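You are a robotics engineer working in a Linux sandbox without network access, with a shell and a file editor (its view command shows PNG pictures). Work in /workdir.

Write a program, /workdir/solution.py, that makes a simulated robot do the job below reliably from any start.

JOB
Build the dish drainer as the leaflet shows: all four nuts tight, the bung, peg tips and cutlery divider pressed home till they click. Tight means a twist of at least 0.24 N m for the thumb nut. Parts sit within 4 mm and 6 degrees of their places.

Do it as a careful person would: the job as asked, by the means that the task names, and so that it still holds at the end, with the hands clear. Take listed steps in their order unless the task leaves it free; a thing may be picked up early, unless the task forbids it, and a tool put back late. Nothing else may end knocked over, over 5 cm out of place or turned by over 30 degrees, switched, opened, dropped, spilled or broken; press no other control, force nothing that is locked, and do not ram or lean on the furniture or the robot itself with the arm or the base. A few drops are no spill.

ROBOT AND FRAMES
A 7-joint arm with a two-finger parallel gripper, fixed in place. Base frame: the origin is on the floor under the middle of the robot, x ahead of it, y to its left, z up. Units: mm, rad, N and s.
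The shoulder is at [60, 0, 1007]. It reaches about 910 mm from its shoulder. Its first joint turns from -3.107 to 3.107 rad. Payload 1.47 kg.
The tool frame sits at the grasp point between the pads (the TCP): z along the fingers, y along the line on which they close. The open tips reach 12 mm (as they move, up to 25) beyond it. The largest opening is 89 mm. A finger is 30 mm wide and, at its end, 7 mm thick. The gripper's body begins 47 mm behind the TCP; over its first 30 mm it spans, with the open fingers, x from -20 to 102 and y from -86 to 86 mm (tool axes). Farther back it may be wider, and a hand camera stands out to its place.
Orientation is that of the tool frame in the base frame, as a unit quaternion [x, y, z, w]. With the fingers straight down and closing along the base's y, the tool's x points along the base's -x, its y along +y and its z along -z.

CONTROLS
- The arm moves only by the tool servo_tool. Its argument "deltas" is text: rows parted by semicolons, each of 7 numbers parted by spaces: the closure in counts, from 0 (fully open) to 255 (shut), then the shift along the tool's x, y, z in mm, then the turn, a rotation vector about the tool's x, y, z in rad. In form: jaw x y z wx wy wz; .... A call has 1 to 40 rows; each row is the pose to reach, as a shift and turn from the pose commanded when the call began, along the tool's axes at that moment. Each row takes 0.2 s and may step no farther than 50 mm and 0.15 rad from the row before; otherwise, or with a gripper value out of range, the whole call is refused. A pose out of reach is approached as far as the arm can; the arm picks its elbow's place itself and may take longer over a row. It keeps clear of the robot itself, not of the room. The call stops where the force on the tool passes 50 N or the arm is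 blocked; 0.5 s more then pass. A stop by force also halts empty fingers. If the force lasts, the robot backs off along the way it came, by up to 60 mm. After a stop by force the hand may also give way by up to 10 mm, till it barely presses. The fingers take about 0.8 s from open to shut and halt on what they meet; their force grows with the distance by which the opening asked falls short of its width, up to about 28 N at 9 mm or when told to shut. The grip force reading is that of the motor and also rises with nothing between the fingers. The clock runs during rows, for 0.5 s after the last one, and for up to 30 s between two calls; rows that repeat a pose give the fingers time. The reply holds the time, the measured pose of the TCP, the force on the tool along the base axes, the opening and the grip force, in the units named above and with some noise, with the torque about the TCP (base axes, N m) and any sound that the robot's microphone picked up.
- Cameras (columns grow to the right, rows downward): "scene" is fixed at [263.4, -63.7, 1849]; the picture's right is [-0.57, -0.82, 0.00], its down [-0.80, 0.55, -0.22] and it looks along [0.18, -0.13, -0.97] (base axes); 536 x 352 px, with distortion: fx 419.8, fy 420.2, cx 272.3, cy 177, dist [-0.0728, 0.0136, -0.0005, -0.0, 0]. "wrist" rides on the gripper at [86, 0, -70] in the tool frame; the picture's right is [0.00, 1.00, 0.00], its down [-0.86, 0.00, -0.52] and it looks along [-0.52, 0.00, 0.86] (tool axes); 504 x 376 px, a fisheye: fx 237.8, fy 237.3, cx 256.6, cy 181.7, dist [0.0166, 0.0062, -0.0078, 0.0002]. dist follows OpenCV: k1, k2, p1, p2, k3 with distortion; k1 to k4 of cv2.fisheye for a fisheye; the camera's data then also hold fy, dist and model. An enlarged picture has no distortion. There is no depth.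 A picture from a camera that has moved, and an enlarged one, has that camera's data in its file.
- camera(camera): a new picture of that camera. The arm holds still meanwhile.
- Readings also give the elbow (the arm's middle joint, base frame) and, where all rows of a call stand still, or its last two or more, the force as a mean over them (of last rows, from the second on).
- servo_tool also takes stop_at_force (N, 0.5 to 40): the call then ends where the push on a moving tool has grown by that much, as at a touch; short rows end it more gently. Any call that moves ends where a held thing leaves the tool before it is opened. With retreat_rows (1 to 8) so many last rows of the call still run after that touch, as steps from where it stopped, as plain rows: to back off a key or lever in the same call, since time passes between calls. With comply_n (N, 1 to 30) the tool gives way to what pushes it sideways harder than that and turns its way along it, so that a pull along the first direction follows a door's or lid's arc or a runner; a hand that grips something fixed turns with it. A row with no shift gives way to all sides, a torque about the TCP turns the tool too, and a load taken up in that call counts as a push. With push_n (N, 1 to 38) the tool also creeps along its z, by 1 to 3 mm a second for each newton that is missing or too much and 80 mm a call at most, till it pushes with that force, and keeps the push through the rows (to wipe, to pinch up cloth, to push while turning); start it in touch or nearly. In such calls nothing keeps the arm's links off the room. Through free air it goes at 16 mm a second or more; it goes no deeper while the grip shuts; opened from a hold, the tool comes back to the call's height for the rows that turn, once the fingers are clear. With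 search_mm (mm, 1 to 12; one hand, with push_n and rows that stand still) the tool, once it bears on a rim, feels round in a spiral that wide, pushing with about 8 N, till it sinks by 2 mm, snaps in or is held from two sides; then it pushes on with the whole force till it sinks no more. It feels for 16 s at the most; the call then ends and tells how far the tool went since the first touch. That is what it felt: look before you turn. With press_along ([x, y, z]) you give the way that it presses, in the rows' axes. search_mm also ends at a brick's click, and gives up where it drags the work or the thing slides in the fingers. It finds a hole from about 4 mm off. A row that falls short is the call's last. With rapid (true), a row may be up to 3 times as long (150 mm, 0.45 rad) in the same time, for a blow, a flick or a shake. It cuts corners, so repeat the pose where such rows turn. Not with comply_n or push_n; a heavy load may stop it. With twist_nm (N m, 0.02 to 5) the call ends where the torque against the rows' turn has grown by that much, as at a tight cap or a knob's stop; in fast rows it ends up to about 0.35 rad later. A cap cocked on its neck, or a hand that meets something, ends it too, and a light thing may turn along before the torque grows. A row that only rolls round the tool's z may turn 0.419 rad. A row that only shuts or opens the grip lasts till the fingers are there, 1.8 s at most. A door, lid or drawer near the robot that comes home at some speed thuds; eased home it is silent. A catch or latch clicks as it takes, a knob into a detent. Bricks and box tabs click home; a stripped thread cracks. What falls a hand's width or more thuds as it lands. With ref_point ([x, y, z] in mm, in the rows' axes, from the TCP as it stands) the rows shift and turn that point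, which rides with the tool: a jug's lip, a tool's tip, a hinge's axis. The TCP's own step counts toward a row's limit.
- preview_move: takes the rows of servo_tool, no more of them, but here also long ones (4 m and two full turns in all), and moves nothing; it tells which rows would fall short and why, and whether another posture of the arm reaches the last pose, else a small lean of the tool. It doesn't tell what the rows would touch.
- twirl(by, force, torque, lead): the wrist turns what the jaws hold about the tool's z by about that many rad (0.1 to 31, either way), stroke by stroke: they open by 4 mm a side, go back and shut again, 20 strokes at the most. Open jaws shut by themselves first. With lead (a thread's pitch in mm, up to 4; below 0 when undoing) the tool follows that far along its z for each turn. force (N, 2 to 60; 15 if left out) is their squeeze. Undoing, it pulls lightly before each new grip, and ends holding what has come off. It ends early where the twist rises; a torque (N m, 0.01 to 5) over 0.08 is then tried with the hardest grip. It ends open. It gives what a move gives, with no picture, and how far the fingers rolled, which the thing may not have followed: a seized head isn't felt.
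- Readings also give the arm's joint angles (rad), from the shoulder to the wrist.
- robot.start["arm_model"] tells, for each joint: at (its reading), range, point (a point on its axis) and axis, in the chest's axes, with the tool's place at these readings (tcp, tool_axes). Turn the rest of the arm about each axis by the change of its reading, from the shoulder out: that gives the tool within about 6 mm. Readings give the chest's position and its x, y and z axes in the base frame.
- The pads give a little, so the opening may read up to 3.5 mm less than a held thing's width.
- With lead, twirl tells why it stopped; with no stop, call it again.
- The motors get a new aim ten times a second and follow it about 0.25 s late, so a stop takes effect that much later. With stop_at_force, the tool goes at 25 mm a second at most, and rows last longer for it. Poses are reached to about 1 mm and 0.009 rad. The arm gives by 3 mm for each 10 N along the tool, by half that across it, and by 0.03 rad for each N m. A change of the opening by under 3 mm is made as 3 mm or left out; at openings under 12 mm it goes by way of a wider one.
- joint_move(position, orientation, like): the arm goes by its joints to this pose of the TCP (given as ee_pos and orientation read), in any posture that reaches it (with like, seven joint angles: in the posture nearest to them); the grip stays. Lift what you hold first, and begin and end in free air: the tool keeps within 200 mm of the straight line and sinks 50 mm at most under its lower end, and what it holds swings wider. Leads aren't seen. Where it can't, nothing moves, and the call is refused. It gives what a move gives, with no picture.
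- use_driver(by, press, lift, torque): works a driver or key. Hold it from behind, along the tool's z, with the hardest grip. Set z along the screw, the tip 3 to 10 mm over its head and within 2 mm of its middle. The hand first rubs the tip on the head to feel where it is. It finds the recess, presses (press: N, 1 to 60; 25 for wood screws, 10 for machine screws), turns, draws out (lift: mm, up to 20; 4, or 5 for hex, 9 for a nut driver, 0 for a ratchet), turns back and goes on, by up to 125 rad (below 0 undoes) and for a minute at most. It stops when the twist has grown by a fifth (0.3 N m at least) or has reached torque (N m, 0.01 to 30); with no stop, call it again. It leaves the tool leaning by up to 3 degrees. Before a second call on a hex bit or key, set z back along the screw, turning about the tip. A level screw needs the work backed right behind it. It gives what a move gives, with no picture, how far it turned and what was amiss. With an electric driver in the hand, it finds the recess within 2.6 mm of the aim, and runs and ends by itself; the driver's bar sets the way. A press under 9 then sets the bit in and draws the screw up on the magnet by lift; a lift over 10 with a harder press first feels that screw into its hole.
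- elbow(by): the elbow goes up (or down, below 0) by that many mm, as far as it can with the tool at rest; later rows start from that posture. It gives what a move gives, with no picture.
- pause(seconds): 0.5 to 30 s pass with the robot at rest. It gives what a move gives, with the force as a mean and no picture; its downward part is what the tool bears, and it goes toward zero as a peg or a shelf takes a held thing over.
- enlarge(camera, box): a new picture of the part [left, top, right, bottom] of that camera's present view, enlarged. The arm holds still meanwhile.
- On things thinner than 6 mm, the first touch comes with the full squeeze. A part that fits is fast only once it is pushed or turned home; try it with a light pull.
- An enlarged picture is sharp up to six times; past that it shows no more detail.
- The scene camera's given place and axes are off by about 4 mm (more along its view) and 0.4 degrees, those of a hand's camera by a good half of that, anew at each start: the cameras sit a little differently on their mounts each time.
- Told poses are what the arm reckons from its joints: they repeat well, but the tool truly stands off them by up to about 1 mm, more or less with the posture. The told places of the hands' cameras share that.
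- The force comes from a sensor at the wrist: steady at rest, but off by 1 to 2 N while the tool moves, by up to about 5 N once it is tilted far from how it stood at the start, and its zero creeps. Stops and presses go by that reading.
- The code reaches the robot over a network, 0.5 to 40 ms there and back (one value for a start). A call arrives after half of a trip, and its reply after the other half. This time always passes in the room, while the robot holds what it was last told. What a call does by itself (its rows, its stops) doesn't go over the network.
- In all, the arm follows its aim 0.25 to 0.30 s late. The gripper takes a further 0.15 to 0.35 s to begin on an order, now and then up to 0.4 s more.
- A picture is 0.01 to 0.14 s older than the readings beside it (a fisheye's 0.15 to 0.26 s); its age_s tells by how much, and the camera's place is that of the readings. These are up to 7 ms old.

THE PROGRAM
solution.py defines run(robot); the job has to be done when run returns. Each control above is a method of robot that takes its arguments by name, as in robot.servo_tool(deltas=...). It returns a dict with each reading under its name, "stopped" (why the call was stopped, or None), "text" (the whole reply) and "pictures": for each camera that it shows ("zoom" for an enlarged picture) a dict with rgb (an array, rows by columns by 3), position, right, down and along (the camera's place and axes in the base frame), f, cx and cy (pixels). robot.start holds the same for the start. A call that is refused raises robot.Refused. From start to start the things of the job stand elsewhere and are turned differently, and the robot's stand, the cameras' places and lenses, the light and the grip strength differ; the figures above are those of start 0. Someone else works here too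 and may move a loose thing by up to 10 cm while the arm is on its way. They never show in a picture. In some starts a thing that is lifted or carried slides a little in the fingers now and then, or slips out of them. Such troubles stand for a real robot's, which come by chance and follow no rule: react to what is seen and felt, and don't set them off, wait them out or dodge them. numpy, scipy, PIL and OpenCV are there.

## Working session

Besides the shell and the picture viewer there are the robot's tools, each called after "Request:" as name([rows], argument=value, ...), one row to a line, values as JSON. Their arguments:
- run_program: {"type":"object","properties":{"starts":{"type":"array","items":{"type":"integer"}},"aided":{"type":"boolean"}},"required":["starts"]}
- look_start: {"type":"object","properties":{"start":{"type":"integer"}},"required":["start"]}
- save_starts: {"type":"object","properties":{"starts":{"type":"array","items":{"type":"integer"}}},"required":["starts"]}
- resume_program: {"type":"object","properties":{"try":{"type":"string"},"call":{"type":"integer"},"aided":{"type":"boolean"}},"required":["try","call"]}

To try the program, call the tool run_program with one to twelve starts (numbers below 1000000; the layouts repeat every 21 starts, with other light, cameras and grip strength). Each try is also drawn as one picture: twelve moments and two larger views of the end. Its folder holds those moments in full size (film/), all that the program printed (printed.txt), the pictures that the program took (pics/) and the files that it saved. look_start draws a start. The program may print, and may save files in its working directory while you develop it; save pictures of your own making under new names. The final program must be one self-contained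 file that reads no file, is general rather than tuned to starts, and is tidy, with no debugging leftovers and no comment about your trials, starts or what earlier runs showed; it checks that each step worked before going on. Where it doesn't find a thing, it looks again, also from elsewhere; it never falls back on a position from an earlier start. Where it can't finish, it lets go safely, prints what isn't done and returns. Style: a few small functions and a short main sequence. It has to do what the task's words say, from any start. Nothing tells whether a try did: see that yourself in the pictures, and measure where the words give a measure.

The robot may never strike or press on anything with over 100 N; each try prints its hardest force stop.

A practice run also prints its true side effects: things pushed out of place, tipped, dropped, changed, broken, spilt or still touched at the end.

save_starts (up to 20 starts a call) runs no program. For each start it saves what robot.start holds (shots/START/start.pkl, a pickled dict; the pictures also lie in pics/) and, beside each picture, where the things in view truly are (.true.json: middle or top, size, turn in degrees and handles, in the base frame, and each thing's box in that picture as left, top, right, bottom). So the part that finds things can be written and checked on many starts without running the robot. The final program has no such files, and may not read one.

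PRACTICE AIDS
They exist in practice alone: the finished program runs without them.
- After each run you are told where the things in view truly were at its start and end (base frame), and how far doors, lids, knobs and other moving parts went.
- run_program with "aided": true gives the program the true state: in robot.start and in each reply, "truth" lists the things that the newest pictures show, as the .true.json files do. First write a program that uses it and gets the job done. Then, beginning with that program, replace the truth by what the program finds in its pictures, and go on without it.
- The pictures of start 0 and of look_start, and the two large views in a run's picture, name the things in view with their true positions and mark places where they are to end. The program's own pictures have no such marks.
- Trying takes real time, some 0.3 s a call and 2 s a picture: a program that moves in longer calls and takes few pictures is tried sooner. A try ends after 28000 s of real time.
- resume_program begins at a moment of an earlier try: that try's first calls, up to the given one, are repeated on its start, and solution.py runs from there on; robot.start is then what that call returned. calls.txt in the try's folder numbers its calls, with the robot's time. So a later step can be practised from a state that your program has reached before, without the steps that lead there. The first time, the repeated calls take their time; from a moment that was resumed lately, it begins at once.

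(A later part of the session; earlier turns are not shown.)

Request:
run_program(starts=[0,4,5,6,7,8], aided=true)

```text
start 0: the program ran to its end; ended at 549 s after 386 calls; force stops 0; side effects: none; picture: runs/018_start0/film.png
truly, at the start (base frame, mm): dish drainer base middle [542.0, -187.0, 761.0], turned -86.0 degrees; bamboo rail middle [521.0, 47.0, 749.0], turned 11.0 degrees; bamboo rail middle [595.0, 145.0, 749.0], turned 177.0 degrees; plate hoop middle [490.0, -449.0, 795.0], turned -91.0 degrees; plate hoop middle [490.0, -485.0, 795.0], turned -91.0 degrees; plate hoop middle [489.0, -521.0, 795.0], turned -91.0 degrees; plate hoop middle [489.0, -553.0, 795.0], turned -91.0 degrees; plate hoop middle [488.0, -593.0, 795.0], turned -91.0 degrees; glass peg middle [590.0, -461.0, 801.0], turned -91.0 degrees; glass peg middle [589.0, -521.0, 801.0], turned -91.0 degrees; glass peg middle [588.0, -581.0, 801.0], turned -91.0 degrees; cutlery cup middle [586.0, 233.0, 790.0], turned -13.0 degrees; drain bung middle [273.0, -30.0, 753.0], turned 136.0 degrees; thumb nut middle [339.0, -70.0, 748.0], turned -116.0 degrees; thumb nut middle [329.0, -369.0, 748.0], turned -27.0 degrees; thumb nut middle [328.0, -174.0, 748.0], turned -103.0 degrees
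truly, at the end (base frame, mm): dish drainer base middle [541.0, -187.0, 761.0], turned -86.0 degrees; bamboo rail middle [553.0, -186.0, 762.0], turned -86.0 degrees; bamboo rail middle [463.0, -191.0, 762.0], turned -86.0 degrees; plate hoop middle [490.0, -449.0, 795.0], turned -91.0 degrees; plate hoop middle [490.0, -485.0, 795.0], turned -91.0 degrees; plate hoop middle [489.0, -521.0, 795.0], turned -91.0 degrees; plate hoop middle [489.0, -553.0, 795.0], turned -91.0 degrees; plate hoop middle [488.0, -593.0, 795.0], turned -91.0 degrees; glass peg middle [590.0, -461.0, 801.0], turned -91.0 degrees; glass peg middle [589.0, -521.0, 801.0], turned -91.0 degrees; glass peg middle [588.0, -581.0, 801.0], turned -91.0 degrees; cutlery cup middle [586.0, 233.0, 790.0], turned -13.0 degrees; drain bung middle [509.0, -207.0, 767.0], turned 125.0 degrees; thumb nut middle [545.0, -66.0, 779.0], turned -121.0 degrees; thumb nut middle [455.0, -72.0, 779.0], turned 17.0 degrees; thumb nut middle [561.0, -306.0, 779.0], turned -105.0 degrees
trying again: the arm did not get to its goal
trying again: the arm did not get to its goal
trying again: the arm did not get to its goal
trying again: the nut did not go in
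trying again: the nut did not go in
trying again: the arm did not get to its goal
trying again: the arm did not get to its goal
trying again: the arm did not get to its goal
trying again: the arm did not get to its goal
trying again: the arm did not get to its goal
trying again: the arm did not get to its goal
stopped: the hoop could not be fitted; not done: hoop, hoop, hoop, hoop, hoop, peg, peg, peg, tip, tip, tip, cup, divider

start 4: the program ran to its end; ended at 897 s after 678 calls; force stops 0; side effects: none; picture: runs/018_start4/film.png
truly, at the start (base frame, mm): dish drainer base middle [417.0, 325.0, 761.0], turned -45.0 degrees; bamboo rail middle [307.0, 674.0, 749.0], turned 39.0 degrees; bamboo rail middle [233.0, 434.0, 749.0], turned 42.0 degrees; plate hoop middle [605.0, 106.0, 795.0], turned -47.0 degrees; plate hoop middle [629.0, 80.0, 795.0], turned -47.0 degrees; plate hoop middle [654.0, 53.0, 795.0], turned -47.0 degrees; plate hoop middle [675.0, 30.0, 795.0], turned -47.0 degrees; plate hoop middle [703.0, 0.0, 795.0], turned -47.0 degrees; glass peg middle [685.0, 167.0, 801.0], turned -47.0 degrees; glass peg middle [725.0, 123.0, 801.0], turned -47.0 degrees; glass peg middle [766.0, 79.0, 801.0], turned -47.0 degrees; cutlery cup middle [57.0, 452.0, 790.0], turned -100.0 degrees; drain bung middle [487.0, 9.0, 753.0], turned 157.0 degrees; thumb nut middle [392.0, 99.0, 748.0], turned -83.0 degrees; thumb nut middle [194.0, 472.0, 748.0], turned -46.0 degrees; thumb nut middle [477.0, 99.0, 748.0], turned -50.0 degrees
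truly, at the end (base frame, mm): dish drainer base middle [417.0, 324.0, 761.0], turned -45.0 degrees; bamboo rail middle [362.0, 269.0, 762.0], turned -45.0 degrees; bamboo rail middle [425.0, 332.0, 762.0], turned -45.0 degrees; plate hoop middle [344.0, 351.0, 804.0], turned -45.0 degrees; plate hoop middle [368.0, 327.0, 804.0], turned -45.0 degrees; plate hoop middle [395.0, 299.0, 804.0], turned -45.0 degrees; plate hoop middle [420.0, 274.0, 804.0], turned -45.0 degrees; plate hoop middle [444.0, 250.0, 804.0], turned -45.0 degrees; glass peg middle [387.0, 461.0, 810.0], turned 30.0 degrees; glass peg middle [438.0, 409.0, 810.0], turned 15.0 degrees; glass peg middle [488.0, 359.0, 810.0], turned -15.0 degrees; cutlery cup middle [544.0, 301.0, 803.0], turned 169.0 degrees; drain bung middle [406.0, 288.0, 767.0], turned -143.0 degrees; thumb nut middle [510.0, 248.0, 779.0], turned -74.0 degrees; thumb nut middle [341.0, 418.0, 779.0], turned -69.0 degrees; thumb nut middle [277.0, 355.0, 779.0], turned -27.0 degrees

start 5: the program ran to its end; ended at 158 s after 85 calls; force stops 0; side effects: none; picture: runs/018_start5/film.png
truly, at the start (base frame, mm): dish drainer base middle [534.0, 296.0, 761.0], turned -52.0 degrees; bamboo rail middle [308.0, 372.0, 749.0], turned 52.0 degrees; bamboo rail middle [269.0, 431.0, 749.0], turned 46.0 degrees; plate hoop middle [618.0, 64.0, 795.0], turned -49.0 degrees; plate hoop middle [642.0, 37.0, 795.0], turned -49.0 degrees; plate hoop middle [665.0, 9.0, 795.0], turned -49.0 degrees; plate hoop middle [686.0, -14.0, 795.0], turned -49.0 degrees; plate hoop middle [712.0, -45.0, 795.0], turned -49.0 degrees; glass peg middle [700.0, 122.0, 801.0], turned -49.0 degrees; glass peg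 middle [739.0, 76.0, 801.0], turned -49.0 degrees; glass peg middle [779.0, 31.0, 801.0], turned -49.0 degrees; cutlery cup middle [327.0, 584.0, 790.0], turned -145.0 degrees; drain bung middle [463.0, 73.0, 753.0], turned -95.0 degrees; thumb nut middle [176.0, 435.0, 748.0], turned -132.0 degrees; thumb nut middle [393.0, 163.0, 748.0], turned -83.0 degrees; thumb nut middle [574.0, -64.0, 748.0], turned -113.0 degrees
truly, at the end (base frame, mm): dish drainer base middle [534.0, 296.0, 761.0], turned -52.0 degrees; bamboo rail middle [308.0, 372.0, 749.0], turned 52.0 degrees; bamboo rail middle [269.0, 431.0, 749.0], turned 46.0 degrees; plate hoop middle [618.0, 64.0, 795.0], turned -49.0 degrees; plate hoop middle [642.0, 37.0, 795.0], turned -49.0 degrees; plate hoop middle [665.0, 9.0, 795.0], turned -49.0 degrees; plate hoop middle [686.0, -14.0, 795.0], turned -49.0 degrees; plate hoop middle [712.0, -45.0, 795.0], turned -49.0 degrees; glass peg middle [700.0, 122.0, 801.0], turned -49.0 degrees; glass peg middle [739.0, 76.0, 801.0], turned -49.0 degrees; glass peg middle [779.0, 31.0, 801.0], turned -49.0 degrees; cutlery cup middle [327.0, 584.0, 790.0], turned -145.0 degrees; drain bung middle [463.0, 73.0, 753.0], turned -95.0 degrees; thumb nut middle [176.0, 435.0, 748.0], turned -132.0 degrees; thumb nut middle [393.0, 163.0, 748.0], turned -83.0 degrees; thumb nut middle [574.0, -64.0, 748.0], turned -113.0 degrees
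looking again: the floor of the base is not where it was seen
looking again: the floor of the base is not where it was seen
looking again: the floor of the base is not where it was seen
stopped: the table could not be surveyed; not done: bung, rail, rail, nut, nut, nut, nut, hoop, hoop, hoop, hoop, hoop, peg, peg, peg, tip, tip, tip, cup, divider

start 6: the program ran to its end; ended at 940 s after 710 calls; force stops 0; side effects: none; picture: runs/018_start6/film.png
truly, at the start (base frame, mm): dish drainer base middle [537.0, 259.0, 761.0], turned -44.0 degrees; bamboo rail middle [450.0, 519.0, 749.0], turned -129.0 degrees; bamboo rail middle [313.0, 483.0, 749.0], turned 50.0 degrees; plate hoop middle [681.0, 90.0, 795.0], turned -43.0 degrees; plate hoop middle [707.0, 65.0, 795.0], turned -43.0 degrees; plate hoop middle [733.0, 41.0, 795.0], turned -43.0 degrees; plate hoop middle [756.0, 19.0, 795.0], turned -43.0 degrees; plate hoop middle [786.0, -9.0, 795.0], turned -43.0 degrees; glass peg middle [757.0, 156.0, 801.0], turned -43.0 degrees; glass peg middle [800.0, 115.0, 801.0], turned -43.0 degrees; glass peg middle [844.0, 74.0, 801.0], turned -43.0 degrees; cutlery cup middle [158.0, 619.0, 790.0], turned 95.0 degrees; drain bung middle [401.0, 130.0, 753.0], turned -14.0 degrees; thumb nut middle [340.0, 355.0, 748.0], turned -57.0 degrees; thumb nut middle [269.0, 223.0, 748.0], turned -62.0 degrees; thumb nut middle [629.0, -38.0, 748.0], turned 162.0 degrees
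truly, at the end (base frame, mm): dish drainer base middle [536.0, 258.0, 761.0], turned -44.0 degrees; bamboo rail middle [544.0, 267.0, 762.0], turned 136.0 degrees; bamboo rail middle [481.0, 202.0, 762.0], turned -44.0 degrees; plate hoop middle [463.0, 283.0, 804.0], turned -44.0 degrees; plate hoop middle [488.0, 258.0, 804.0], turned -44.0 degrees; plate hoop middle [513.0, 235.0, 804.0], turned -44.0 degrees; plate hoop middle [538.0, 209.0, 804.0], turned -44.0 degrees; plate hoop middle [563.0, 186.0, 804.0], turned -44.0 degrees; glass peg middle [503.0, 393.0, 810.0], turned 0.0 degrees; glass peg middle [555.0, 343.0, 810.0], turned 1.0 degrees; glass peg middle [606.0, 293.0, 810.0], turned 16.0 degrees; cutlery cup middle [664.0, 239.0, 803.0], turned 21.0 degrees; drain bung middle [526.0, 222.0, 767.0], turned 2.0 degrees; thumb nut middle [396.0, 286.0, 779.0], turned -63.0 degrees; thumb nut middle [458.0, 350.0, 779.0], turned -68.0 degrees; thumb nut middle [568.0, 118.0, 779.0], turned -70.0 degrees

start 7: the program ran to its end; ended at 165 s after 85 calls; force stops 0; side effects: none; picture: runs/018_start7/film.png
truly, at the start (base frame, mm): dish drainer base middle [414.0, 364.0, 761.0], turned -42.0 degrees; bamboo rail middle [262.0, 492.0, 749.0], turned 42.0 degrees; bamboo rail middle [217.0, 519.0, 749.0], turned 43.0 degrees; plate hoop middle [649.0, 217.0, 795.0], turned -47.0 degrees; plate hoop middle [674.0, 191.0, 795.0], turned -47.0 degrees; plate hoop middle [699.0, 165.0, 795.0], turned -47.0 degrees; plate hoop middle [721.0, 142.0, 795.0], turned -47.0 degrees; plate hoop middle [749.0, 113.0, 795.0], turned -47.0 degrees; glass peg middle [729.0, 279.0, 801.0], turned -47.0 degrees; glass peg middle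 [770.0, 235.0, 801.0], turned -47.0 degrees; glass peg middle [811.0, 192.0, 801.0], turned -47.0 degrees; cutlery cup middle [179.0, 670.0, 790.0], turned 63.0 degrees; drain bung middle [609.0, 270.0, 753.0], turned 49.0 degrees; thumb nut middle [213.0, 267.0, 748.0], turned 35.0 degrees; thumb nut middle [430.0, 113.0, 748.0], turned 34.0 degrees; thumb nut middle [257.0, 229.0, 748.0], turned 137.0 degrees
truly, at the end (base frame, mm): dish drainer base middle [414.0, 364.0, 761.0], turned -42.0 degrees; bamboo rail middle [262.0, 492.0, 749.0], turned 42.0 degrees; bamboo rail middle [217.0, 519.0, 749.0], turned 43.0 degrees; plate hoop middle [649.0, 217.0, 795.0], turned -47.0 degrees; plate hoop middle [674.0, 191.0, 795.0], turned -47.0 degrees; plate hoop middle [699.0, 165.0, 795.0], turned -47.0 degrees; plate hoop middle [721.0, 142.0, 795.0], turned -47.0 degrees; plate hoop middle [749.0, 113.0, 795.0], turned -47.0 degrees; glass peg middle [729.0, 279.0, 801.0], turned -47.0 degrees; glass peg middle [770.0, 235.0, 801.0], turned -47.0 degrees; glass peg middle [811.0, 192.0, 801.0], turned -47.0 degrees; cutlery cup middle [179.0, 670.0, 790.0], turned 63.0 degrees; drain bung middle [609.0, 270.0, 753.0], turned 49.0 degrees; thumb nut middle [213.0, 267.0, 748.0], turned 35.0 degrees; thumb nut middle [430.0, 113.0, 748.0], turned 34.0 degrees; thumb nut middle [257.0, 229.0, 748.0], turned 137.0 degrees
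looking again: the floor of the base is not where it was seen
looking again: the floor of the base is not where it was seen
looking again: the floor of the base is not where it was seen
stopped: the table could not be surveyed; not done: bung, rail, rail, nut, nut, nut, nut, hoop, hoop, hoop, hoop, hoop, peg, peg, peg, tip, tip, tip, cup, divider

start 8: the program ran to its end; ended at 177 s after 131 calls; force stops 0; side effects: none; picture: runs/018_start8/film.png
truly, at the start (base frame, mm): dish drainer base middle [459.0, -183.0, 761.0], turned -89.0 degrees; bamboo rail middle [422.0, 5.0, 749.0], turned 0.0 degrees; bamboo rail middle [531.0, 55.0, 749.0], turned -175.0 degrees; plate hoop middle [416.0, -448.0, 795.0], turned -92.0 degrees; plate hoop middle [414.0, -484.0, 795.0], turned -92.0 degrees; plate hoop middle [413.0, -520.0, 795.0], turned -92.0 degrees; plate hoop middle [411.0, -551.0, 795.0], turned -92.0 degrees; plate hoop middle [410.0, -592.0, 795.0], turned -92.0 degrees; glass peg middle [515.0, -462.0, 801.0], turned -92.0 degrees; glass peg middle [513.0, -522.0, 801.0], turned -92.0 degrees; glass peg middle [510.0, -582.0, 801.0], turned -92.0 degrees; cutlery cup middle [473.0, 187.0, 790.0], turned 100.0 degrees; drain bung middle [239.0, -481.0, 753.0], turned -88.0 degrees; thumb nut middle [259.0, -314.0, 748.0], turned -94.0 degrees; thumb nut middle [294.0, 73.0, 748.0], turned 115.0 degrees; thumb nut middle [237.0, -234.0, 748.0], turned 104.0 degrees
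truly, at the end (base frame, mm): dish drainer base middle [459.0, -183.0, 761.0], turned -89.0 degrees; bamboo rail middle [422.0, 5.0, 749.0], turned 0.0 degrees; bamboo rail middle [471.0, -183.0, 762.0], turned 91.0 degrees; plate hoop middle [416.0, -448.0, 795.0], turned -92.0 degrees; plate hoop middle [414.0, -484.0, 795.0], turned -92.0 degrees; plate hoop middle [413.0, -520.0, 795.0], turned -92.0 degrees; plate hoop middle [411.0, -551.0, 795.0], turned -92.0 degrees; plate hoop middle [410.0, -592.0, 795.0], turned -92.0 degrees; glass peg middle [515.0, -462.0, 801.0], turned -92.0 degrees; glass peg middle [513.0, -522.0, 801.0], turned -92.0 degrees; glass peg middle [510.0, -582.0, 801.0], turned -92.0 degrees; cutlery cup middle [473.0, 187.0, 790.0], turned 100.0 degrees; drain bung middle [426.0, -201.0, 767.0], turned -41.0 degrees; thumb nut middle [259.0, -314.0, 748.0], turned -94.0 degrees; thumb nut middle [294.0, 73.0, 748.0], turned 115.0 degrees; thumb nut middle [237.0, -234.0, 748.0], turned 104.0 degrees
trying again: the fingers met something on their way to the rail
trying again: the fingers met something on their way to the rail
trying again: the fingers met something on their way to the rail
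trying again: the fingers met something on their way to the rail
trying again: the fingers met something on their way to the rail
trying again: the fingers met something on their way to the rail
stopped: the rail could not be fitted; not done: rail, nut, nut, nut, nut, hoop, hoop, hoop, hoop, hoop, peg, peg, peg, tip, tip, tip, cup, divider
```

```bash
cd /workdir; ls; ls runs | tail -20; wc -l src/*.py dev/*.py; cat dev/show.sh; cat dev/mk.sh
```

```text
dev
pics
runs
shots
solution.py
src
start0
005_start7
006_start11
007_start11
008_start11
009_start1
010_start1
011_start1
012_start1
013_start1
014_start1
015_start2
015_start3
016_start2
017_start3
018_start0
018_start4
018_start5
018_start6
018_start7
018_start8
   234 src/a_geom.py
   183 src/b_view.py
   109 src/c_kit.py
    83 src/d_spot.py
   173 src/e_arm.py
   231 src/f_bench.py
   145 src/g_pick.py
   227 src/h_place.py
    26 dev/base.py
    44 dev/cal.py
    36 dev/cal1.py
    36 dev/cal2.py
    12 dev/cal3.py
    36 dev/cal4.py
    35 dev/cal5.py
    17 dev/cal6.py
     7 dev/cal7.py
    32 dev/chk.py
    24 dev/chk2.py
    21 dev/col.py
    19 dev/e1.py
    23 dev/e10.py
    38 dev/e2.py
    40 dev/e3.py
    19 dev/e4.py
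    11 dev/e5.py
    15 dev/e6.py
     9 dev/e7.py
    12 dev/e8.py
    18 dev/e9.py
    88 dev/hooks.py
    71 dev/lib0.py
    15 dev/ltile.py
    15 dev/mont.py
    16 dev/stats.py
    18 dev/t1.py
    16 dev/t2.py
    12 dev/t3.py
    12 dev/tile.py
    12 dev/tipfit.py
    50 dev/x_common.py
  2240 total
#!/bin/bash
# compact log: show.sh run [from] [to]
f=$(ls -d runs/$1*|tail -1)/out.txt
awk -v a=${2:-0} -v b=${3:-99999} '{ if (match($0,/^\[[0-9]+/)) n=substr($0,2,RLENGTH-1)+0; if (n>=a && n<=b) print }' $f | grep -v ' pause ' | sed -e 's/the force on the tool changed by as much as was asked.*/F!/' -e 's/ j3\/7 [-0-9.]* [-0-9.]*//' | cut -c1-${W:-260}
#!/bin/bash
# usage: mk.sh [experiment file]  (dev build with hooks)
cd /workdir; cat src/*.py $1 dev/hooks.py > solution.py; python3 -m py_compile solution.py && rm -rf __pycache__
```

```bash
cd /workdir; cat src/a_geom.py src/b_view.py
```

```text
"""Builds the dish drainer: bung, rails, nuts, hoops, pegs, peg tips, cup and divider."""
import copy
import itertools
import re
from dataclasses import dataclass

import cv2
import numpy as np
from scipy import ndimage
from scipy.optimize import least_squares
from scipy.spatial import cKDTree
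from scipy.spatial.transform import Rotation

# ---------------------------------------------------------------- poses (4 x 4, mm and rad)

UP = np.array([0.0, 0.0, 1.0])
SAME = np.eye(4)


def first(entry):
    return entry[0]


def unit(v):
    return v / (np.linalg.norm(v, axis=-1, keepdims=True) + 1e-12)


def wrap(angle, period=2 * np.pi):
    return (angle + period / 2) % period - period / 2


def frame(axes, origin):
    pose = np.eye(4)
    pose[:3, :3], pose[:3, 3] = axes, origin
    return pose


def shift(x=0.0, y=0.0, z=0.0):
    return frame(np.eye(3), (x, y, z))


def turn(x=0.0, y=0.0, z=0.0):
    return frame(Rotation.from_rotvec([x, y, z]).as_matrix(), 0)


def from_twist(twist):
    return frame(Rotation.from_rotvec(twist[3:]).as_matrix(), twist[:3])


def to_twist(pose):
    return np.r_[pose[:3, 3], Rotation.from_matrix(pose[:3, :3]).as_rotvec()]


def inv(pose):
    return frame(pose[:3, :3].T, -pose[:3, :3].T @ pose[:3, 3])


def apply(pose, points):
    return np.asarray(points, float) @ pose[:3, :3].T + pose[:3, 3]


def heading(pose):
    return np.arctan2(pose[1, 0], pose[0, 0])


def lean(pose):
    return np.arccos(np.clip(pose[2, 2], -1, 1))


def apart(a, b):
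    """Level distance between two poses."""
    return np.linalg.norm(a[:2, 3] - b[:2, 3])


def along(corners, step):
    """Evenly spaced points on a polyline, with their directions."""
    corners = np.asarray(corners, float)
    run = np.r_[0, np.cumsum(np.linalg.norm(np.diff(corners, axis=0), axis=1))]
    count = max(2, int(run[-1] / step))
    at = (np.arange(count) + 0.5) * run[-1] / count
    piece = np.clip(np.searchsorted(run, at) - 1, 0, len(corners) - 2)
    way = unit(corners[piece + 1] - corners[piece])
    return corners[piece] + way * (at - run[piece])[:, None], way


def circle(radius, z, step, centre=(0, 0)):
    angle = np.linspace(0, 2 * np.pi, max(12, int(2 * np.pi * radius / step)), endpoint=False)
    c, s = np.cos(angle), np.sin(angle)
    return np.c_[centre[0] + radius * c, centre[1] + radius * s, 0 * c + z], np.c_[-s, c, 0 * c]


def joined(curves):
    return tuple(np.concatenate(part) for part in zip(*curves))


# ---------------------------------------------------------------- solids and their outlines

class Solid:
    """A body that lies within the box from low to high."""

    def hides(self, eye, points):
        """Which points it hides from the eye."""
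        ray = unit(eye - points) + 1e-9
        a, b = (self.low - points) / ray, (self.high - points) / ray
        enter = np.maximum(np.minimum(a, b).max(1), 0.6)
        leave = np.minimum(np.maximum(a, b).min(1), np.linalg.norm(eye - points, axis=1))
        hidden = enter < leave
        if hidden.any():
            stages = enter[hidden, None] + (leave - enter)[hidden, None] * np.linspace(0, 1, 48) ** 1.5
            hidden[hidden] = self.inside(points[hidden, None] + ray[hidden, None] * stages[..., None]).any(1)
        return hidden


class Turned(Solid):
    """A solid of revolution about z, from an anticlockwise outline of (radius, z) corners."""

    def __init__(self, *profile):
        self.profile = np.array(profile, float)
        side = unit(np.roll(self.profile, -1, axis=0) - self.profile)
        self.normals = np.c_[side[:, 1], -side[:, 0]]
        radius, top = self.profile.max(0)
        self.low, self.high = np.array([-radius, -radius, self.profile[:, 1].min()]), np.array([radius, radius, top])
        cells = np.round((self.profile - [0, self.low[2] - 1]) * 10).astype(np.int32)
        section = cv2.fillPoly(np.zeros(cells.max(0)[::-1] + 10, np.uint8), [cells], 1)
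        self.section = cv2.erode(section, np.ones((5, 5), np.uint8)) > 0

    def inside(self, p):
        rows, cols = self.section.shape
        row = np.clip((p[..., 2] - self.low[2] + 1) * 10 + 0.5, 0, rows - 1).astype(int)
        col = np.clip(np.hypot(p[..., 0], p[..., 1]) * 10 + 0.5, 0, cols - 1).astype(int)
        return self.section[row, col]

    def cloud(self):
        rings = np.r_[self.profile, along(self.profile, 10)[0]]
        return np.vstack([circle(r, z, 6)[0] for r, z in rings])

    def outline(self, eye, step):
        curves, out, azimuth = [], np.hypot(eye[0], eye[1]), np.arctan2(eye[1], eye[0])
        for i, (r, z) in enumerate(self.profile):
            before, after = self.normals[i - 1], self.normals[i]
            if r > 0:
                points, ways = circle(r, z, step)
                toward = points[:, :2] @ eye[:2] / r - r
                faces = [n[0] * toward + n[1] * (eye[2] - z) > 0 for n in (before, after)]
                sharp = before[0] * after[1] - before[1] * after[0] > 0.4
                keep = faces[0] | faces[1] if sharp else faces[0] ^ faces[1]
                curves.append((points[keep], ways[keep]))
            ends = np.array([(r, z), self.profile[(i + 1) % len(self.profile)]])
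            graze = after[0] * r + after[1] * (z - eye[2])
            if after[0] > 0.1 and abs(graze) < after[0] * out:
                for angle in azimuth + np.array([-1, 1]) * np.arccos(graze / (after[0] * out)):
                    line = np.c_[np.outer(ends[:, 0], [np.cos(angle), np.sin(angle)]), ends[:, 1]]
                    curves.append(along(line, step))
        return joined(curves)


class Block(Solid):
    """A box between two corners, with upright bores of (x, radius) on its middle line."""

    def __init__(self, a, b, bores=()):
        self.low, self.high, self.bores = np.minimum(a, b).astype(float), np.maximum(a, b).astype(float), bores

    def inside(self, p):
        return ((p > self.low + 0.2) & (p < self.high - 0.2)).all(-1)

    def distance(self, p):
        """How far points lie outside the box; below 0 inside."""
        beyond = np.maximum(self.low - p, p - self.high)
        return np.linalg.norm(np.maximum(beyond, 0), axis=1) + np.minimum(beyond.max(1), 0)

    def cloud(self):
        lines = [np.linspace(a, b, 2 + int((b - a) / 10)) for a, b in zip(self.low[:2], self.high[:2])]
        return np.stack(np.meshgrid(*lines, [self.low[2], self.high[2]]), -1).reshape(-1, 3)

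    def outline(self, eye, step):
        corners = np.array(list(itertools.product(*zip(self.low, self.high))))
        edges = [along([a, b], step) for a, b in itertools.combinations(corners, 2) if np.count_nonzero(a != b) == 1]
        face = self.high[2] if eye[2] > self.low[2] else self.low[2]
        return joined(edges + [circle(r, face, step / 3, (x, 0)) for x, r in self.bores])


class Wire(Solid):
    """A round wire along a polyline."""

    def __init__(self, path, radius):
        self.path, self.radius = np.array(path, float), radius
        self.low, self.high = self.path.min(0) - radius, self.path.max(0) + radius
        self.core = cKDTree(along(path, radius / 4)[0])

    def inside(self, p):
        return np.isfinite(self.core.query(p, distance_upper_bound=self.radius - 0.2)[0])

    def cloud(self):
        points = along(self.path, 8)[0]
        return np.vstack([points + self.radius * way for way in np.r_[np.eye(3), -np.eye(3)[:2]]])

    def outline(self, eye, step):
        points, ways = along(self.path, step)
        across = np.cross(ways, unit(points - eye))
        clear = np.linalg.norm(across, axis=1) > 0.1
        points, ways, across = points[clear], ways[clear], unit(across[clear]) * self.radius
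        return joined([(points + across, ways), (points - across, ways)])


class Rim(Wire):
    """The rounded upper edge of a tray, anticlockwise; its far sides stand out against the blue table."""

    def hides(self, eye, points):
        return np.zeros(len(points), bool)

    def outline(self, eye, step):
        points, ways = along(self.path, 0.7 * step)
        far = (np.cross(ways, UP) * (points - eye)).sum(1) > 0
        return (points + self.radius * unit(np.cross(points - eye, ways)))[far], ways[far]


class Shape:
    """Solids at their poses, with the spacing of their outlines' points."""

    def __init__(self, solids, step):
        self.solids = [entry if isinstance(entry, tuple) else (entry, SAME) for entry in solids]
        self.step = step
        self.cloud = np.vstack([apply(at, solid.cloud()) for solid, at in self.solids])

    def placed(self, pose):
        return [(solid, pose @ at) for solid, at in self.solids]

    def outline(self, eye):
        """The points of its edges as seen from eye, hidden ones too; their directions; which are on a rim."""
        curves = [(solid, at) + solid.outline(apply(inv(at), eye), self.step) for solid, at in self.solids]
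        return joined([(apply(at, points), ways @ at[:3, :3].T, np.full(len(points), isinstance(solid, Rim)))
                       for solid, at, points, ways in curves])


# ---------------------------------------------------------------- pictures and fitting

TONES = np.float32([[1 / 3, 1 / 3, 1 / 3], [0.8, 0, -0.8], [-0.6, 1.2, -0.6]])  # brightness and two hues


class View:
    """A picture with its camera's pose, and the placed solids that block its sight."""

    def __init__(self, picture, pose, covers=()):
        self.rgb, self.pose, self.eye, self.covers = picture["rgb"], pose, pose[:3, 3], list(covers)
        self.focal = np.array([picture["f"], picture.get("fy", picture["f"])])
        self.lens = np.r_[picture["dist"][::-1], 1] if picture.get("model") == "fisheye" else None
        self.centre = np.array([picture["cx"], picture["cy"]]) - (0 if self.lens is None else 0.5)
        self.size = np.array(self.rgb.shape[1::-1])
        self.cache = {}

    def behind(self, covers):
        view = copy.copy(self)
        view.covers = self.covers + list(covers)
        return view

    def project(self, points):
        p = apply(inv(self.pose), points)
        out = np.hypot(p[..., :1], p[..., 1:2]) + 1e-9
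        if self.lens is None:
            r = np.minimum(out / np.maximum(p[..., 2:], 1e-3), 50)
        else:
            angle = np.arctan2(out, p[..., 2:])
            r = angle * np.polyval(self.lens, np.minimum(angle, 1.3) ** 2)
        return p[..., :2] / out * r * self.focal + self.centre

    def shows(self, points, margin=3):
        """Which points lie in the picture and are not covered."""
        points = np.atleast_2d(points)
        pixels = self.project(points)
        seen = ((pixels >= margin) & (pixels < self.size - 1 - margin)).all(1)
        if self.lens is not None:
            seen &= np.linalg.norm(pixels - self.centre, axis=1) < self.size[0] / 2 - 6
        for solid, at in self.covers:
            seen[seen] = ~solid.hides(apply(inv(at), self.eye), apply(inv(at), points[seen]))
        return seen

    def scale(self, point):
        """Pixels per mm at a point."""
        across = unit(np.cross(point - self.eye, self.pose[:3, 1]))
        return float(np.linalg.norm(self.project(point + across) - self.project(point)))

    def smooth(self, blur):
        if blur not in self.cache:
            self.cache[blur] = cv2.GaussianBlur(self.rgb.astype(np.float32), (0, 0), blur) + 12
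        return self.cache[blur]

    def edges(self, blur):
        """Edge directions as doubled angles; length 1 at a clear edge, 0 where there is none."""
        if ("edges", blur) not in self.cache:
            dy, dx = np.gradient(np.log(self.smooth(blur)) @ TONES.T * blur, axis=(0, 1))
            power = (dx * dx + dy * dy).sum(2)
            floor = 0.012 ** 2 + 2 * np.median(power)
            self.cache["edges", blur] = ((dx + 1j * dy) ** 2).sum(2) / (power + floor)
        return self.cache["edges", blur]


def told_pose(picture):
    axes = np.array([picture["right"], picture["down"], picture["along"]]).T
    return frame(Rotation.from_matrix(axes).as_matrix(), picture["position"])


def sample(image, pixels):
    pixels = pixels.astype(np.float32)
    return cv2.remap(image, pixels[..., 0], pixels[..., 1], cv2.INTER_LINEAR, borderMode=cv2.BORDER_REPLICATE)


def seen_outline(view, shape, pose):
    outline = shape.outline(apply(inv(pose), view.eye))
    seen = view.behind(shape.placed(pose)).shows(apply(pose, outline[0]))
    return [column[seen] for column in outline]


def drawn(view, pose, points, ways):
    """Where outline points fall in a picture, and the outline's normals there."""
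    pixels = view.project(apply(pose, points))
    way = unit(view.project(apply(pose, points + 0.1 * ways)) - pixels)
    return pixels, np.c_[way[:, 1], -way[:, 0]]


def agreement(view, pixels, normals, blur):
    """How well an outline lies on the picture's edges: 1 at best."""
    at = np.round(pixels).astype(int)
    inside = ((at >= 0) & (at < view.size)).all(-1)
    at = np.clip(at, 0, view.size - 1)
    doubled = (normals[:, 0] - 1j * normals[:, 1]) ** 2
    return ((view.edges(blur)[at[..., 1], at[..., 0]] * doubled).real * inside).mean(-1)


def match(views, shape, pose):
    """How well the shape at this pose agrees with the pictures: about 0.7 if it is there, 0 if not."""
    total, count = 0.0, 0
    for view in views:
        points, ways, _ = seen_outline(view, shape, pose)
        if len(points):
            total += len(points) * agreement(view, *drawn(view, pose, points, ways), 1.4)
            count += len(points)
    return total / max(count, 30)


def slide(view, shape, pose, reach, plane):
    """The best score and pose within reach (mm) of a pose, moving along the two rows of plane."""
    points, ways, _ = seen_outline(view, shape, pose)
    if len(points) < 12:
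        return -1.0, pose
    thin = slice(None, None, 1 + len(points) // 400)
    pixels, normals = drawn(view, pose, points[thin], ways[thin])
    gain = np.array([view.project(apply(pose, points[thin]) + axis) - pixels for axis in plane])
    scale = np.median(np.linalg.norm(gain, axis=2).max(0))
    pace = float(np.clip(np.round(reach * scale / 20), 1, 4))
    count = np.ceil(reach * scale / pace)
    line = np.arange(-count, count + 1) * pace / scale
    moves = np.stack(np.meshgrid(line, line), -1).reshape(-1, 2)
    moves = moves[np.linalg.norm(moves, axis=1) <= reach]
    scores = agreement(view, pixels + np.tensordot(moves, gain, 1), normals, 1.0 + 0.5 * pace)
    return scores.max(), shift(*(moves[scores.argmax()] @ plane)) @ pose


def nearest_edges(view, pixels, normals, rim, span):
    """For each outline pixel: how far along its normal an edge lies, and how clear it is (0 to 1)."""
    line = np.arange(-span - 1, span + 1.01, 0.5)
    colours = sample(view.smooth(1.0), pixels[:, None] + normals[:, None] * line[:, None])
    tones = colours / colours.mean(1, keepdims=True) @ TONES.T
    change = tones[:, 2:] - tones[:, :-2]
    reddening = colours[:, 2:] - colours[:, :-2]
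    reddening = (reddening[..., 0] - 0.75 * reddening[..., 2]) / colours.mean((1, 2))[:, None]
    slope = np.where(rim[:, None], np.maximum(reddening - 0.03, 0), np.linalg.norm(change, axis=2))
    left, mid, right = slope[:, :-2], slope[:, 1:-1], slope[:, 2:]
    clear = mid ** 2 / (mid ** 2 + 0.025 ** 2) * ((mid >= left) & (mid > right))
    best = np.arange(len(mid)), (clear * np.exp(-(line[2:-2] / span) ** 2)).argmax(1)
    bend = np.minimum((left - 2 * mid + right)[best], -1e-6)
    return line[2:-2][best[1]] + np.clip(0.25 * (left - right)[best] / bend, -0.25, 0.25), clear[best]


def refine(views, shape, pose, expected, spread, about, spans=(8, 6, 5, 4, 3, 2.5, 2, 2)):
    """Pulls a pose onto the pictures' edges. It may differ from `expected` by about `spread`
    (three shifts and three turns, in the frame `about`)."""
    spread = np.maximum(spread, 1e-5)
    twist = to_twist(inv(about) @ pose @ inv(expected) @ about)
    for k, span in enumerate(spans):
        if k % 3 == 0:
            outlines = [[view] + seen_outline(view, shape, pose) for view in views]
        rows, gaps, weights = [], [], []
        for view, points, ways, rim in outlines:
            if len(points) < 6:
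                continue
            pixels, normals = drawn(view, pose, points, ways)
            gap, clear = nearest_edges(view, pixels, normals, rim, span)
            places = apply(pose, points)
            gain = np.stack([((view.project(places + 0.1 * axis) - pixels) * normals).sum(1) * 10
                             for axis in about[:3, :3].T], 1)
            rows.append(np.c_[gain, np.cross(apply(inv(about), places) - twist[:3], gain)])
            gaps.append(gap)
            weights.append(clear * np.where(rim, 3, 1))
        if not rows:
            break
        rows, gaps, weights = np.vstack(rows), np.concatenate(gaps), np.concatenate(weights)
        weights *= 60 / max(len(gaps), 60)
        step = np.zeros(6)
        for _ in range(4):
            weight = weights / (1 + ((gaps - rows @ step) / (0.35 * span)) ** 2)
            step = np.linalg.solve(rows.T @ (rows * weight[:, None]) + np.diag(spread ** -2.0),
                                   rows.T @ (gaps * weight) - twist / spread ** 2)
        twist = twist + step
        pose = about @ from_twist(twist) @ inv(about) @ expected
    return pose


def fit(views, shape, expected, spread, reach, about=None, guesses=None, plane=np.eye(3)[:2]):
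    """The score and pose of a shape near where it is expected: each guess is slid over the first
    picture, and the best are refined on all."""
    about = expected if about is None else about
    slid = [slide(views[0], shape, guess, reach, plane) for guess in guesses or [expected]]
    slid.sort(key=first, reverse=True)
    poses = [refine(views, shape, pose, expected, spread, about) for _, pose in slid[:2]]
    return max(((match(views, shape, pose), pose) for pose in poses), key=first)
```

```bash
cd /workdir; cat src/c_kit.py src/d_spot.py
```

```text
# ---------------------------------------------------------------- the kit (z from each thing's underside)

@dataclass(eq=False)
class Kind:
    name: str
    shape: Shape
    marks: list  # (tone, points, weight): where its colour is to be seen, and where not
    period: float = 0.0  # the turn after which it looks the same; 0 if it is round
    width: float = 0.0  # where it is gripped
    tips: float = 0.0  # the height of the fingertips on it


def rounded(x, y, radius, z):
    """A rectangle with round corners, from its half sides."""
    angle = (np.linspace(0, 1, 7) + np.arange(4)[:, None]).ravel() * np.pi / 2
    corner = np.repeat([(1, 1), (-1, 1), (-1, -1), (1, -1)], 7, axis=0) * (x - radius, y - radius)
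    path = np.c_[corner + radius * np.c_[np.cos(angle), np.sin(angle)], 0 * angle + z]
    return np.r_[path, path[:1]]


def patch(tone, z, inner, outer):
    """Marks for a colour that is seen on one loop (half sides and corner radius) and not on a wider one."""
    return [(tone, along(rounded(*loop, z), 4)[0], weight) for loop, weight in ((inner, 1.0), (outer, -1.0))]


def strip(tone, left, right, y, z, weight):
    return tone, along([(left, y, z), (right, y, z)], 4)[0], weight


def tube(bore, mouth, outer, top):
    return Turned((bore, FLOOR), (outer, FLOOR), (outer, top), (mouth, top), (bore, top - mouth + bore))


def hoop_shape():
    bend = np.linspace(0, np.pi / 2, 8)
    wire = Wire(np.r_[[(45, 0, 14)], np.c_[23 + 22 * np.cos(bend), 0 * bend, 73 + 22 * np.sin(bend)], [(19, 0, 95)]], 2.9)
    foot = Turned((0, 0), (2.5, 0), (3.5, 1), (3.5, 14), (0, 14))
    sleeve = Turned((0, -19), (4.6, -19), (6.1, -17), (6.1, 17), (4.6, 19), (0, 19))
    return Shape([wire, (wire, turn(z=np.pi)), (foot, shift(45)), (foot, shift(-45)),
                  (sleeve, shift(z=95) @ turn(y=np.pi / 2))], 1.5)


FLOOR = 13.0
STUDS = [(x, y) for y in (12, -78) for x in (-120, 120)]
SOCKETS = [(x, 75) for x in (-118, -46, 26)]
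RING, DRAIN = (106, 75), (18, -33)
HOLES = (-72, -36, 0, 36, 72)
STUD = Turned((0, FLOOR), (4, FLOOR), (4, 39.5), (3, 42), (0, 42))
STUD_END = Turned((0, 0), (4, 0), (4, 8.5), (3, 11), (0, 11))
RING_TUBE, DRAIN_TUBE, SOCKET_TUBE = tube(29.3, 31.4, 33.5, 22), tube(8.7, 10.3, 15, 20), tube(7.3, 8.9, 13, 35)
BAR = Block((-21.4, -1.5, 2), (21.4, 1.5, 16))

BASE = Kind("base", Shape([Rim(rounded(153.2, 113.2, 14.7, 18.2), 1.8), (RING_TUBE, shift(*RING)),
                           (DRAIN_TUBE, shift(*DRAIN))] + [(STUD, shift(*at)) for at in STUDS]
                          + [(SOCKET_TUBE, shift(*at)) for at in SOCKETS], 1.5),
            patch("white", 18, (145, 105, 10), (165, 125, 20)), np.pi)
LEAFLET = Kind("leaflet", Shape([(Block((-210, 0, -1), (210, 300, 1)), turn(x=np.pi / 3))], 6),
               [strip("white", -200, 200, 0.58 * z, z, 0.3) for z in (12, 80, 150)]
               + [strip("table", -200, 200, -10, 0, 0.5), strip("table", -200, 200, 46, 80, -0.5)]
               + [strip("white", x, x + 20, 0.58 * z, z, -0.15) for x in (-240, 220) for z in (12, 80)], 2 * np.pi)
HOLDER = Kind("holder", Shape([Block((-95, -95, 0), (95, 95, 20))], 3),
              patch("brown", 20, (87, 87, 4), (106, 106, 4)), np.pi / 2)
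BUNG = Kind("bung", Shape([Turned((0, 0), (7.25, 0), (8.5, 1.5), (8.5, 6), (13, 6), (13, 9), (6, 9), (7.5, 24), (6, 26),
                                  (0, 26))], 0.8),
            patch("black", 12, (7, 7, 7), (23, 23, 23)), width=15, tips=10)
RAIL = Kind("rail", Shape([Block((-135, -12, 0), (135, 12, 18), [(x, 4) for x in HOLES + (-120, 120)])], 3),
            patch("bamboo", 16, (128, 7, 2), (146, 22, 2)), np.pi, width=24, tips=3.5)
NUT = Kind("nut", Shape([Turned((4.2, 0), (8.8, 0), (8.8, 4.2), (12.85, 4.2), (12.85, 16.1), (4.2, 16.1))], 0.8),
           patch("amber", 14, (8.5, 8.5, 8.5), (22, 22, 22)), width=25.7, tips=3.5)
HOOP = Kind("hoop", hoop_shape(), [], np.pi, width=12.2, tips=86)
PEG = Kind("peg", Shape([Turned((0, 0), (6, 0), (7, 1), (7, 105), (5, 105), (5, 113.5), (3.7, 115), (0, 115))], 1),
           [], width=14, tips=78)
TIP = Kind("tip", Shape([Turned((0, 0), (10.4, 0), (10.4, 10.5), (9.4, 16.8), (5.5, 20.9), (0, 20.9))], 0.8),
           patch("teal", 12, (6, 6, 6), (21, 21, 21)), width=21, tips=2.5)
CUP = Kind("cup", Shape([Turned((0, 0), (28.3, 0), (28.3, 100), (25.7, 100), (25.7, 3), (0, 3))], 2),
           patch("teal", 98, (25, 25, 25), (38, 38, 38)) + [("teal", circle(22, 4, 4)[0], 0.3)], width=56.6, tips=68)
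DIVIDER = Kind("divider", Shape([Turned((21.4, 0), (24.5, 0), (24.5, 6.7), (29, 6.7), (29, 16.8), (21.4, 16.8)),
                                 BAR, (BAR, turn(z=np.pi / 2))], 1.5),
               patch("white", 15, (25, 25, 25), (39, 39, 39)), np.pi / 2, width=58, tips=7)

LOOSE = {BUNG: 1, RAIL: 2, NUT: 4, TIP: 3, CUP: 1, DIVIDER: 1}
SLOTS = [(HOOP, shift(x, -25, 4) @ turn(z=np.pi / 2)) for x in HOLES] + [(PEG, shift(x, 75, 4)) for x in (-60, 0, 60)]


@dataclass(eq=False)
class Step:
    kind: Kind
    seat: np.ndarray  # in the base's frame
    host: Shape  # what the part goes onto, in the seat's frame
    entry: float  # the height over the seat at which it can first meet its host
    entered: float  # below this height it has found its way in


def host(solids, z, step=0.8):
    return Shape([(solid, shift(z=z) @ at) for solid, at in Shape(solids, step).solids], step)


RAIL_PAIR = [(Block((-135, -12, 0), (135, 12, 18), [(0, 4)]), shift(x) @ turn(z=np.pi / 2)) for x in (-45, 45)]
PLAN = ([Step(BUNG, shift(*DRAIN, 14), host([DRAIN_TUBE], -14), 6, 4.5)]
        + [Step(RAIL, shift(0, y, FLOOR), None, 29, 4) for y in (12, -78)]
        + [Step(NUT, shift(*at, 31), host([STUD_END], 0), 11, 7) for at in STUDS]
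        + [Step(HOOP, shift(x, -33, FLOOR) @ turn(z=np.pi / 2), host(RAIL_PAIR, 0, 2), 18, 4) for x in HOLES]
        + [Step(PEG, shift(*at, FLOOR), host([SOCKET_TUBE], -FLOOR), 22, 4) for at in SOCKETS]
        + [Step(TIP, shift(*at, 118), host(PEG.shape.solids, -105), 10, 8.5) for at in SOCKETS]
        + [Step(CUP, shift(*RING, FLOOR), host([RING_TUBE], -FLOOR, 1.5), 9, 3.5),
           Step(DIVIDER, shift(*RING, 106.3), host(CUP.shape.solids, -93.3, 1.5), 6.7, 4)])
CLICKING = (BUNG, TIP, DIVIDER)


# ---------------------------------------------------------------- spotting things by their colours

# Log brightness, redness and greenness against the table's own.
PALETTE = {"table": (-0.1, 0.05, 0), "black": (-1.0, 0.5, 0), "amber": (-0.35, 1.75, 0.36), "white": (0.5, 0.58, 0.02),
           "bamboo": (0.14, 1.1, 0.09), "brown": (-0.46, 1.23, 0.05), "teal": (-0.45, -0.4, 0.42)}
CELL = 4.0


def tones_of(view):
    """For each pixel, the number of its colour in the palette; -1 where the view is covered."""
    logs = np.log(cv2.GaussianBlur(view.rgb.astype(np.float32), (0, 0), 0.8) + 4)
    blue = np.where(logs.mean(2) > 3, logs[..., 2] - logs[..., 0], -1)
    relative = logs - np.median(logs[blue > np.percentile(blue, 92)], axis=0)
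    colours = relative @ np.array([(1 / 3, 1 / 3, 1 / 3), (1, 0, -1), (-0.5, 1, -0.5)]).T
    tones = np.argmin([np.linalg.norm((colours - tone) * (0.6, 1, 2), axis=2) for tone in PALETTE.values()], axis=0)
    tones = tones.astype(np.int16)
    light = (40 * logs.mean(2)).astype(np.uint8)
    shaded = (tones == list(PALETTE).index("black")) & (light > cv2.medianBlur(light, 51) - 16.0)
    tones[shaded] = list(PALETTE).index("table")
    for solid, at in view.covers:
        cv2.fillConvexPoly(tones, cv2.convexHull(view.project(apply(at, solid.cloud())).astype(np.int32)), -1)
    rows, cols = np.indices(tones.shape)
    tones[np.hypot(cols - view.centre[0], rows - view.centre[1]) > view.size[0] / 2 - 6] = -1
    return tones


class Survey:
    """The colours that some views show over a square of the table, height by height."""

    def __init__(self, views, middle, radius):
        self.views, self.tones, self.layers = views, [tones_of(view) for view in views], {}
        line = np.arange(-radius, radius + 1, CELL)
        self.cells = np.stack(np.broadcast_arrays(line[None], line[:, None], 0.0), -1) + middle

    def layer(self, tone, z):
        """The share of the views that show this colour at this height; steep views count most."""
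        if (tone, z) not in self.layers:
            points = self.cells + z * UP
            seen = np.array([cv2.remap(tones, view.project(points).astype(np.float32), None, cv2.INTER_NEAREST,
                                       borderValue=-1) for view, tones in zip(self.views, self.tones)])
            weights = np.array([unit(view.eye - points)[..., 2] ** 6 for view in self.views]) * (seen >= 0)
            share = (weights * (seen == list(PALETTE).index(tone))).sum(0) / (weights.sum(0) + 1e-3)
            self.layers[tone, z] = share.astype(np.float32)
        return self.layers[tone, z]

    def scores(self, marks, yaw):
        total = 0
        for tone, points, weight in marks:
            cells = np.round(apply(turn(z=yaw), points)[:, 1::-1] / CELL).astype(int)
            half = np.abs(cells).max()
            kernel = np.zeros((2 * half + 1, 2 * half + 1), np.float32)
            np.add.at(kernel, tuple((cells + half).T), weight / len(cells))
            total += cv2.filter2D(self.layer(tone, points[0, 2]), -1, kernel, borderType=cv2.BORDER_CONSTANT)
        return total

    def peaks(self, kind, count, yaws):
        """The poses that suit a kind's marks best, with their scores."""
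        maps = np.array([cv2.GaussianBlur(self.scores(kind.marks, yaw), (0, 0), 0.7) for yaw in yaws])
        best, found = maps.max(0), []
        while len(found) < count and best.max() > 0.3:
            row, col = np.unravel_index(best.argmax(), best.shape)
            pose = shift(*self.cells[row, col]) @ turn(z=yaws[maps[:, row, col].argmax()])
            found.append((best[row, col], pose))
            extent = np.abs(kind.shape.cloud[:, :2]).max(0)
            best[(np.abs(apply(inv(pose), self.cells)[..., :2]) < extent * 1.5).all(-1)] = 0
        return found

    def find(self, kind, count=1, yaws=None):
        """Poses at which both the colours and the edges suit a kind, the best first."""
        if yaws is None:
            yaws = np.arange(0, kind.period, 0.075) if kind.shape.cloud[:, 0].max() > 50 else [0.0]
        found = []
        for colour, pose in self.peaks(kind, count + 2, yaws):
            views = sorted(self.views, key=lambda view: -view.shows(apply(pose, kind.shape.cloud[::5])).mean()
                           * view.scale(pose[:3, 3]))[:2]
            turns = {BASE: (0, np.pi), DIVIDER: np.arange(0, np.pi / 2, 0.2)}.get(kind, (0,))
            spread = (10, 10, 0, 0, 0, 0.1 * bool(kind.period))
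            score, pose = max((fit(views, kind.shape, pose @ turn(z=yaw), spread, 10) for yaw in turns), key=first)
            if score > 0.25 and score + colour > 0.85 and all(apart(pose, other) > 10 for _, other in found):
                found.append((score + colour, pose))
        return [pose for _, pose in sorted(found, key=first, reverse=True)[:count]]
```

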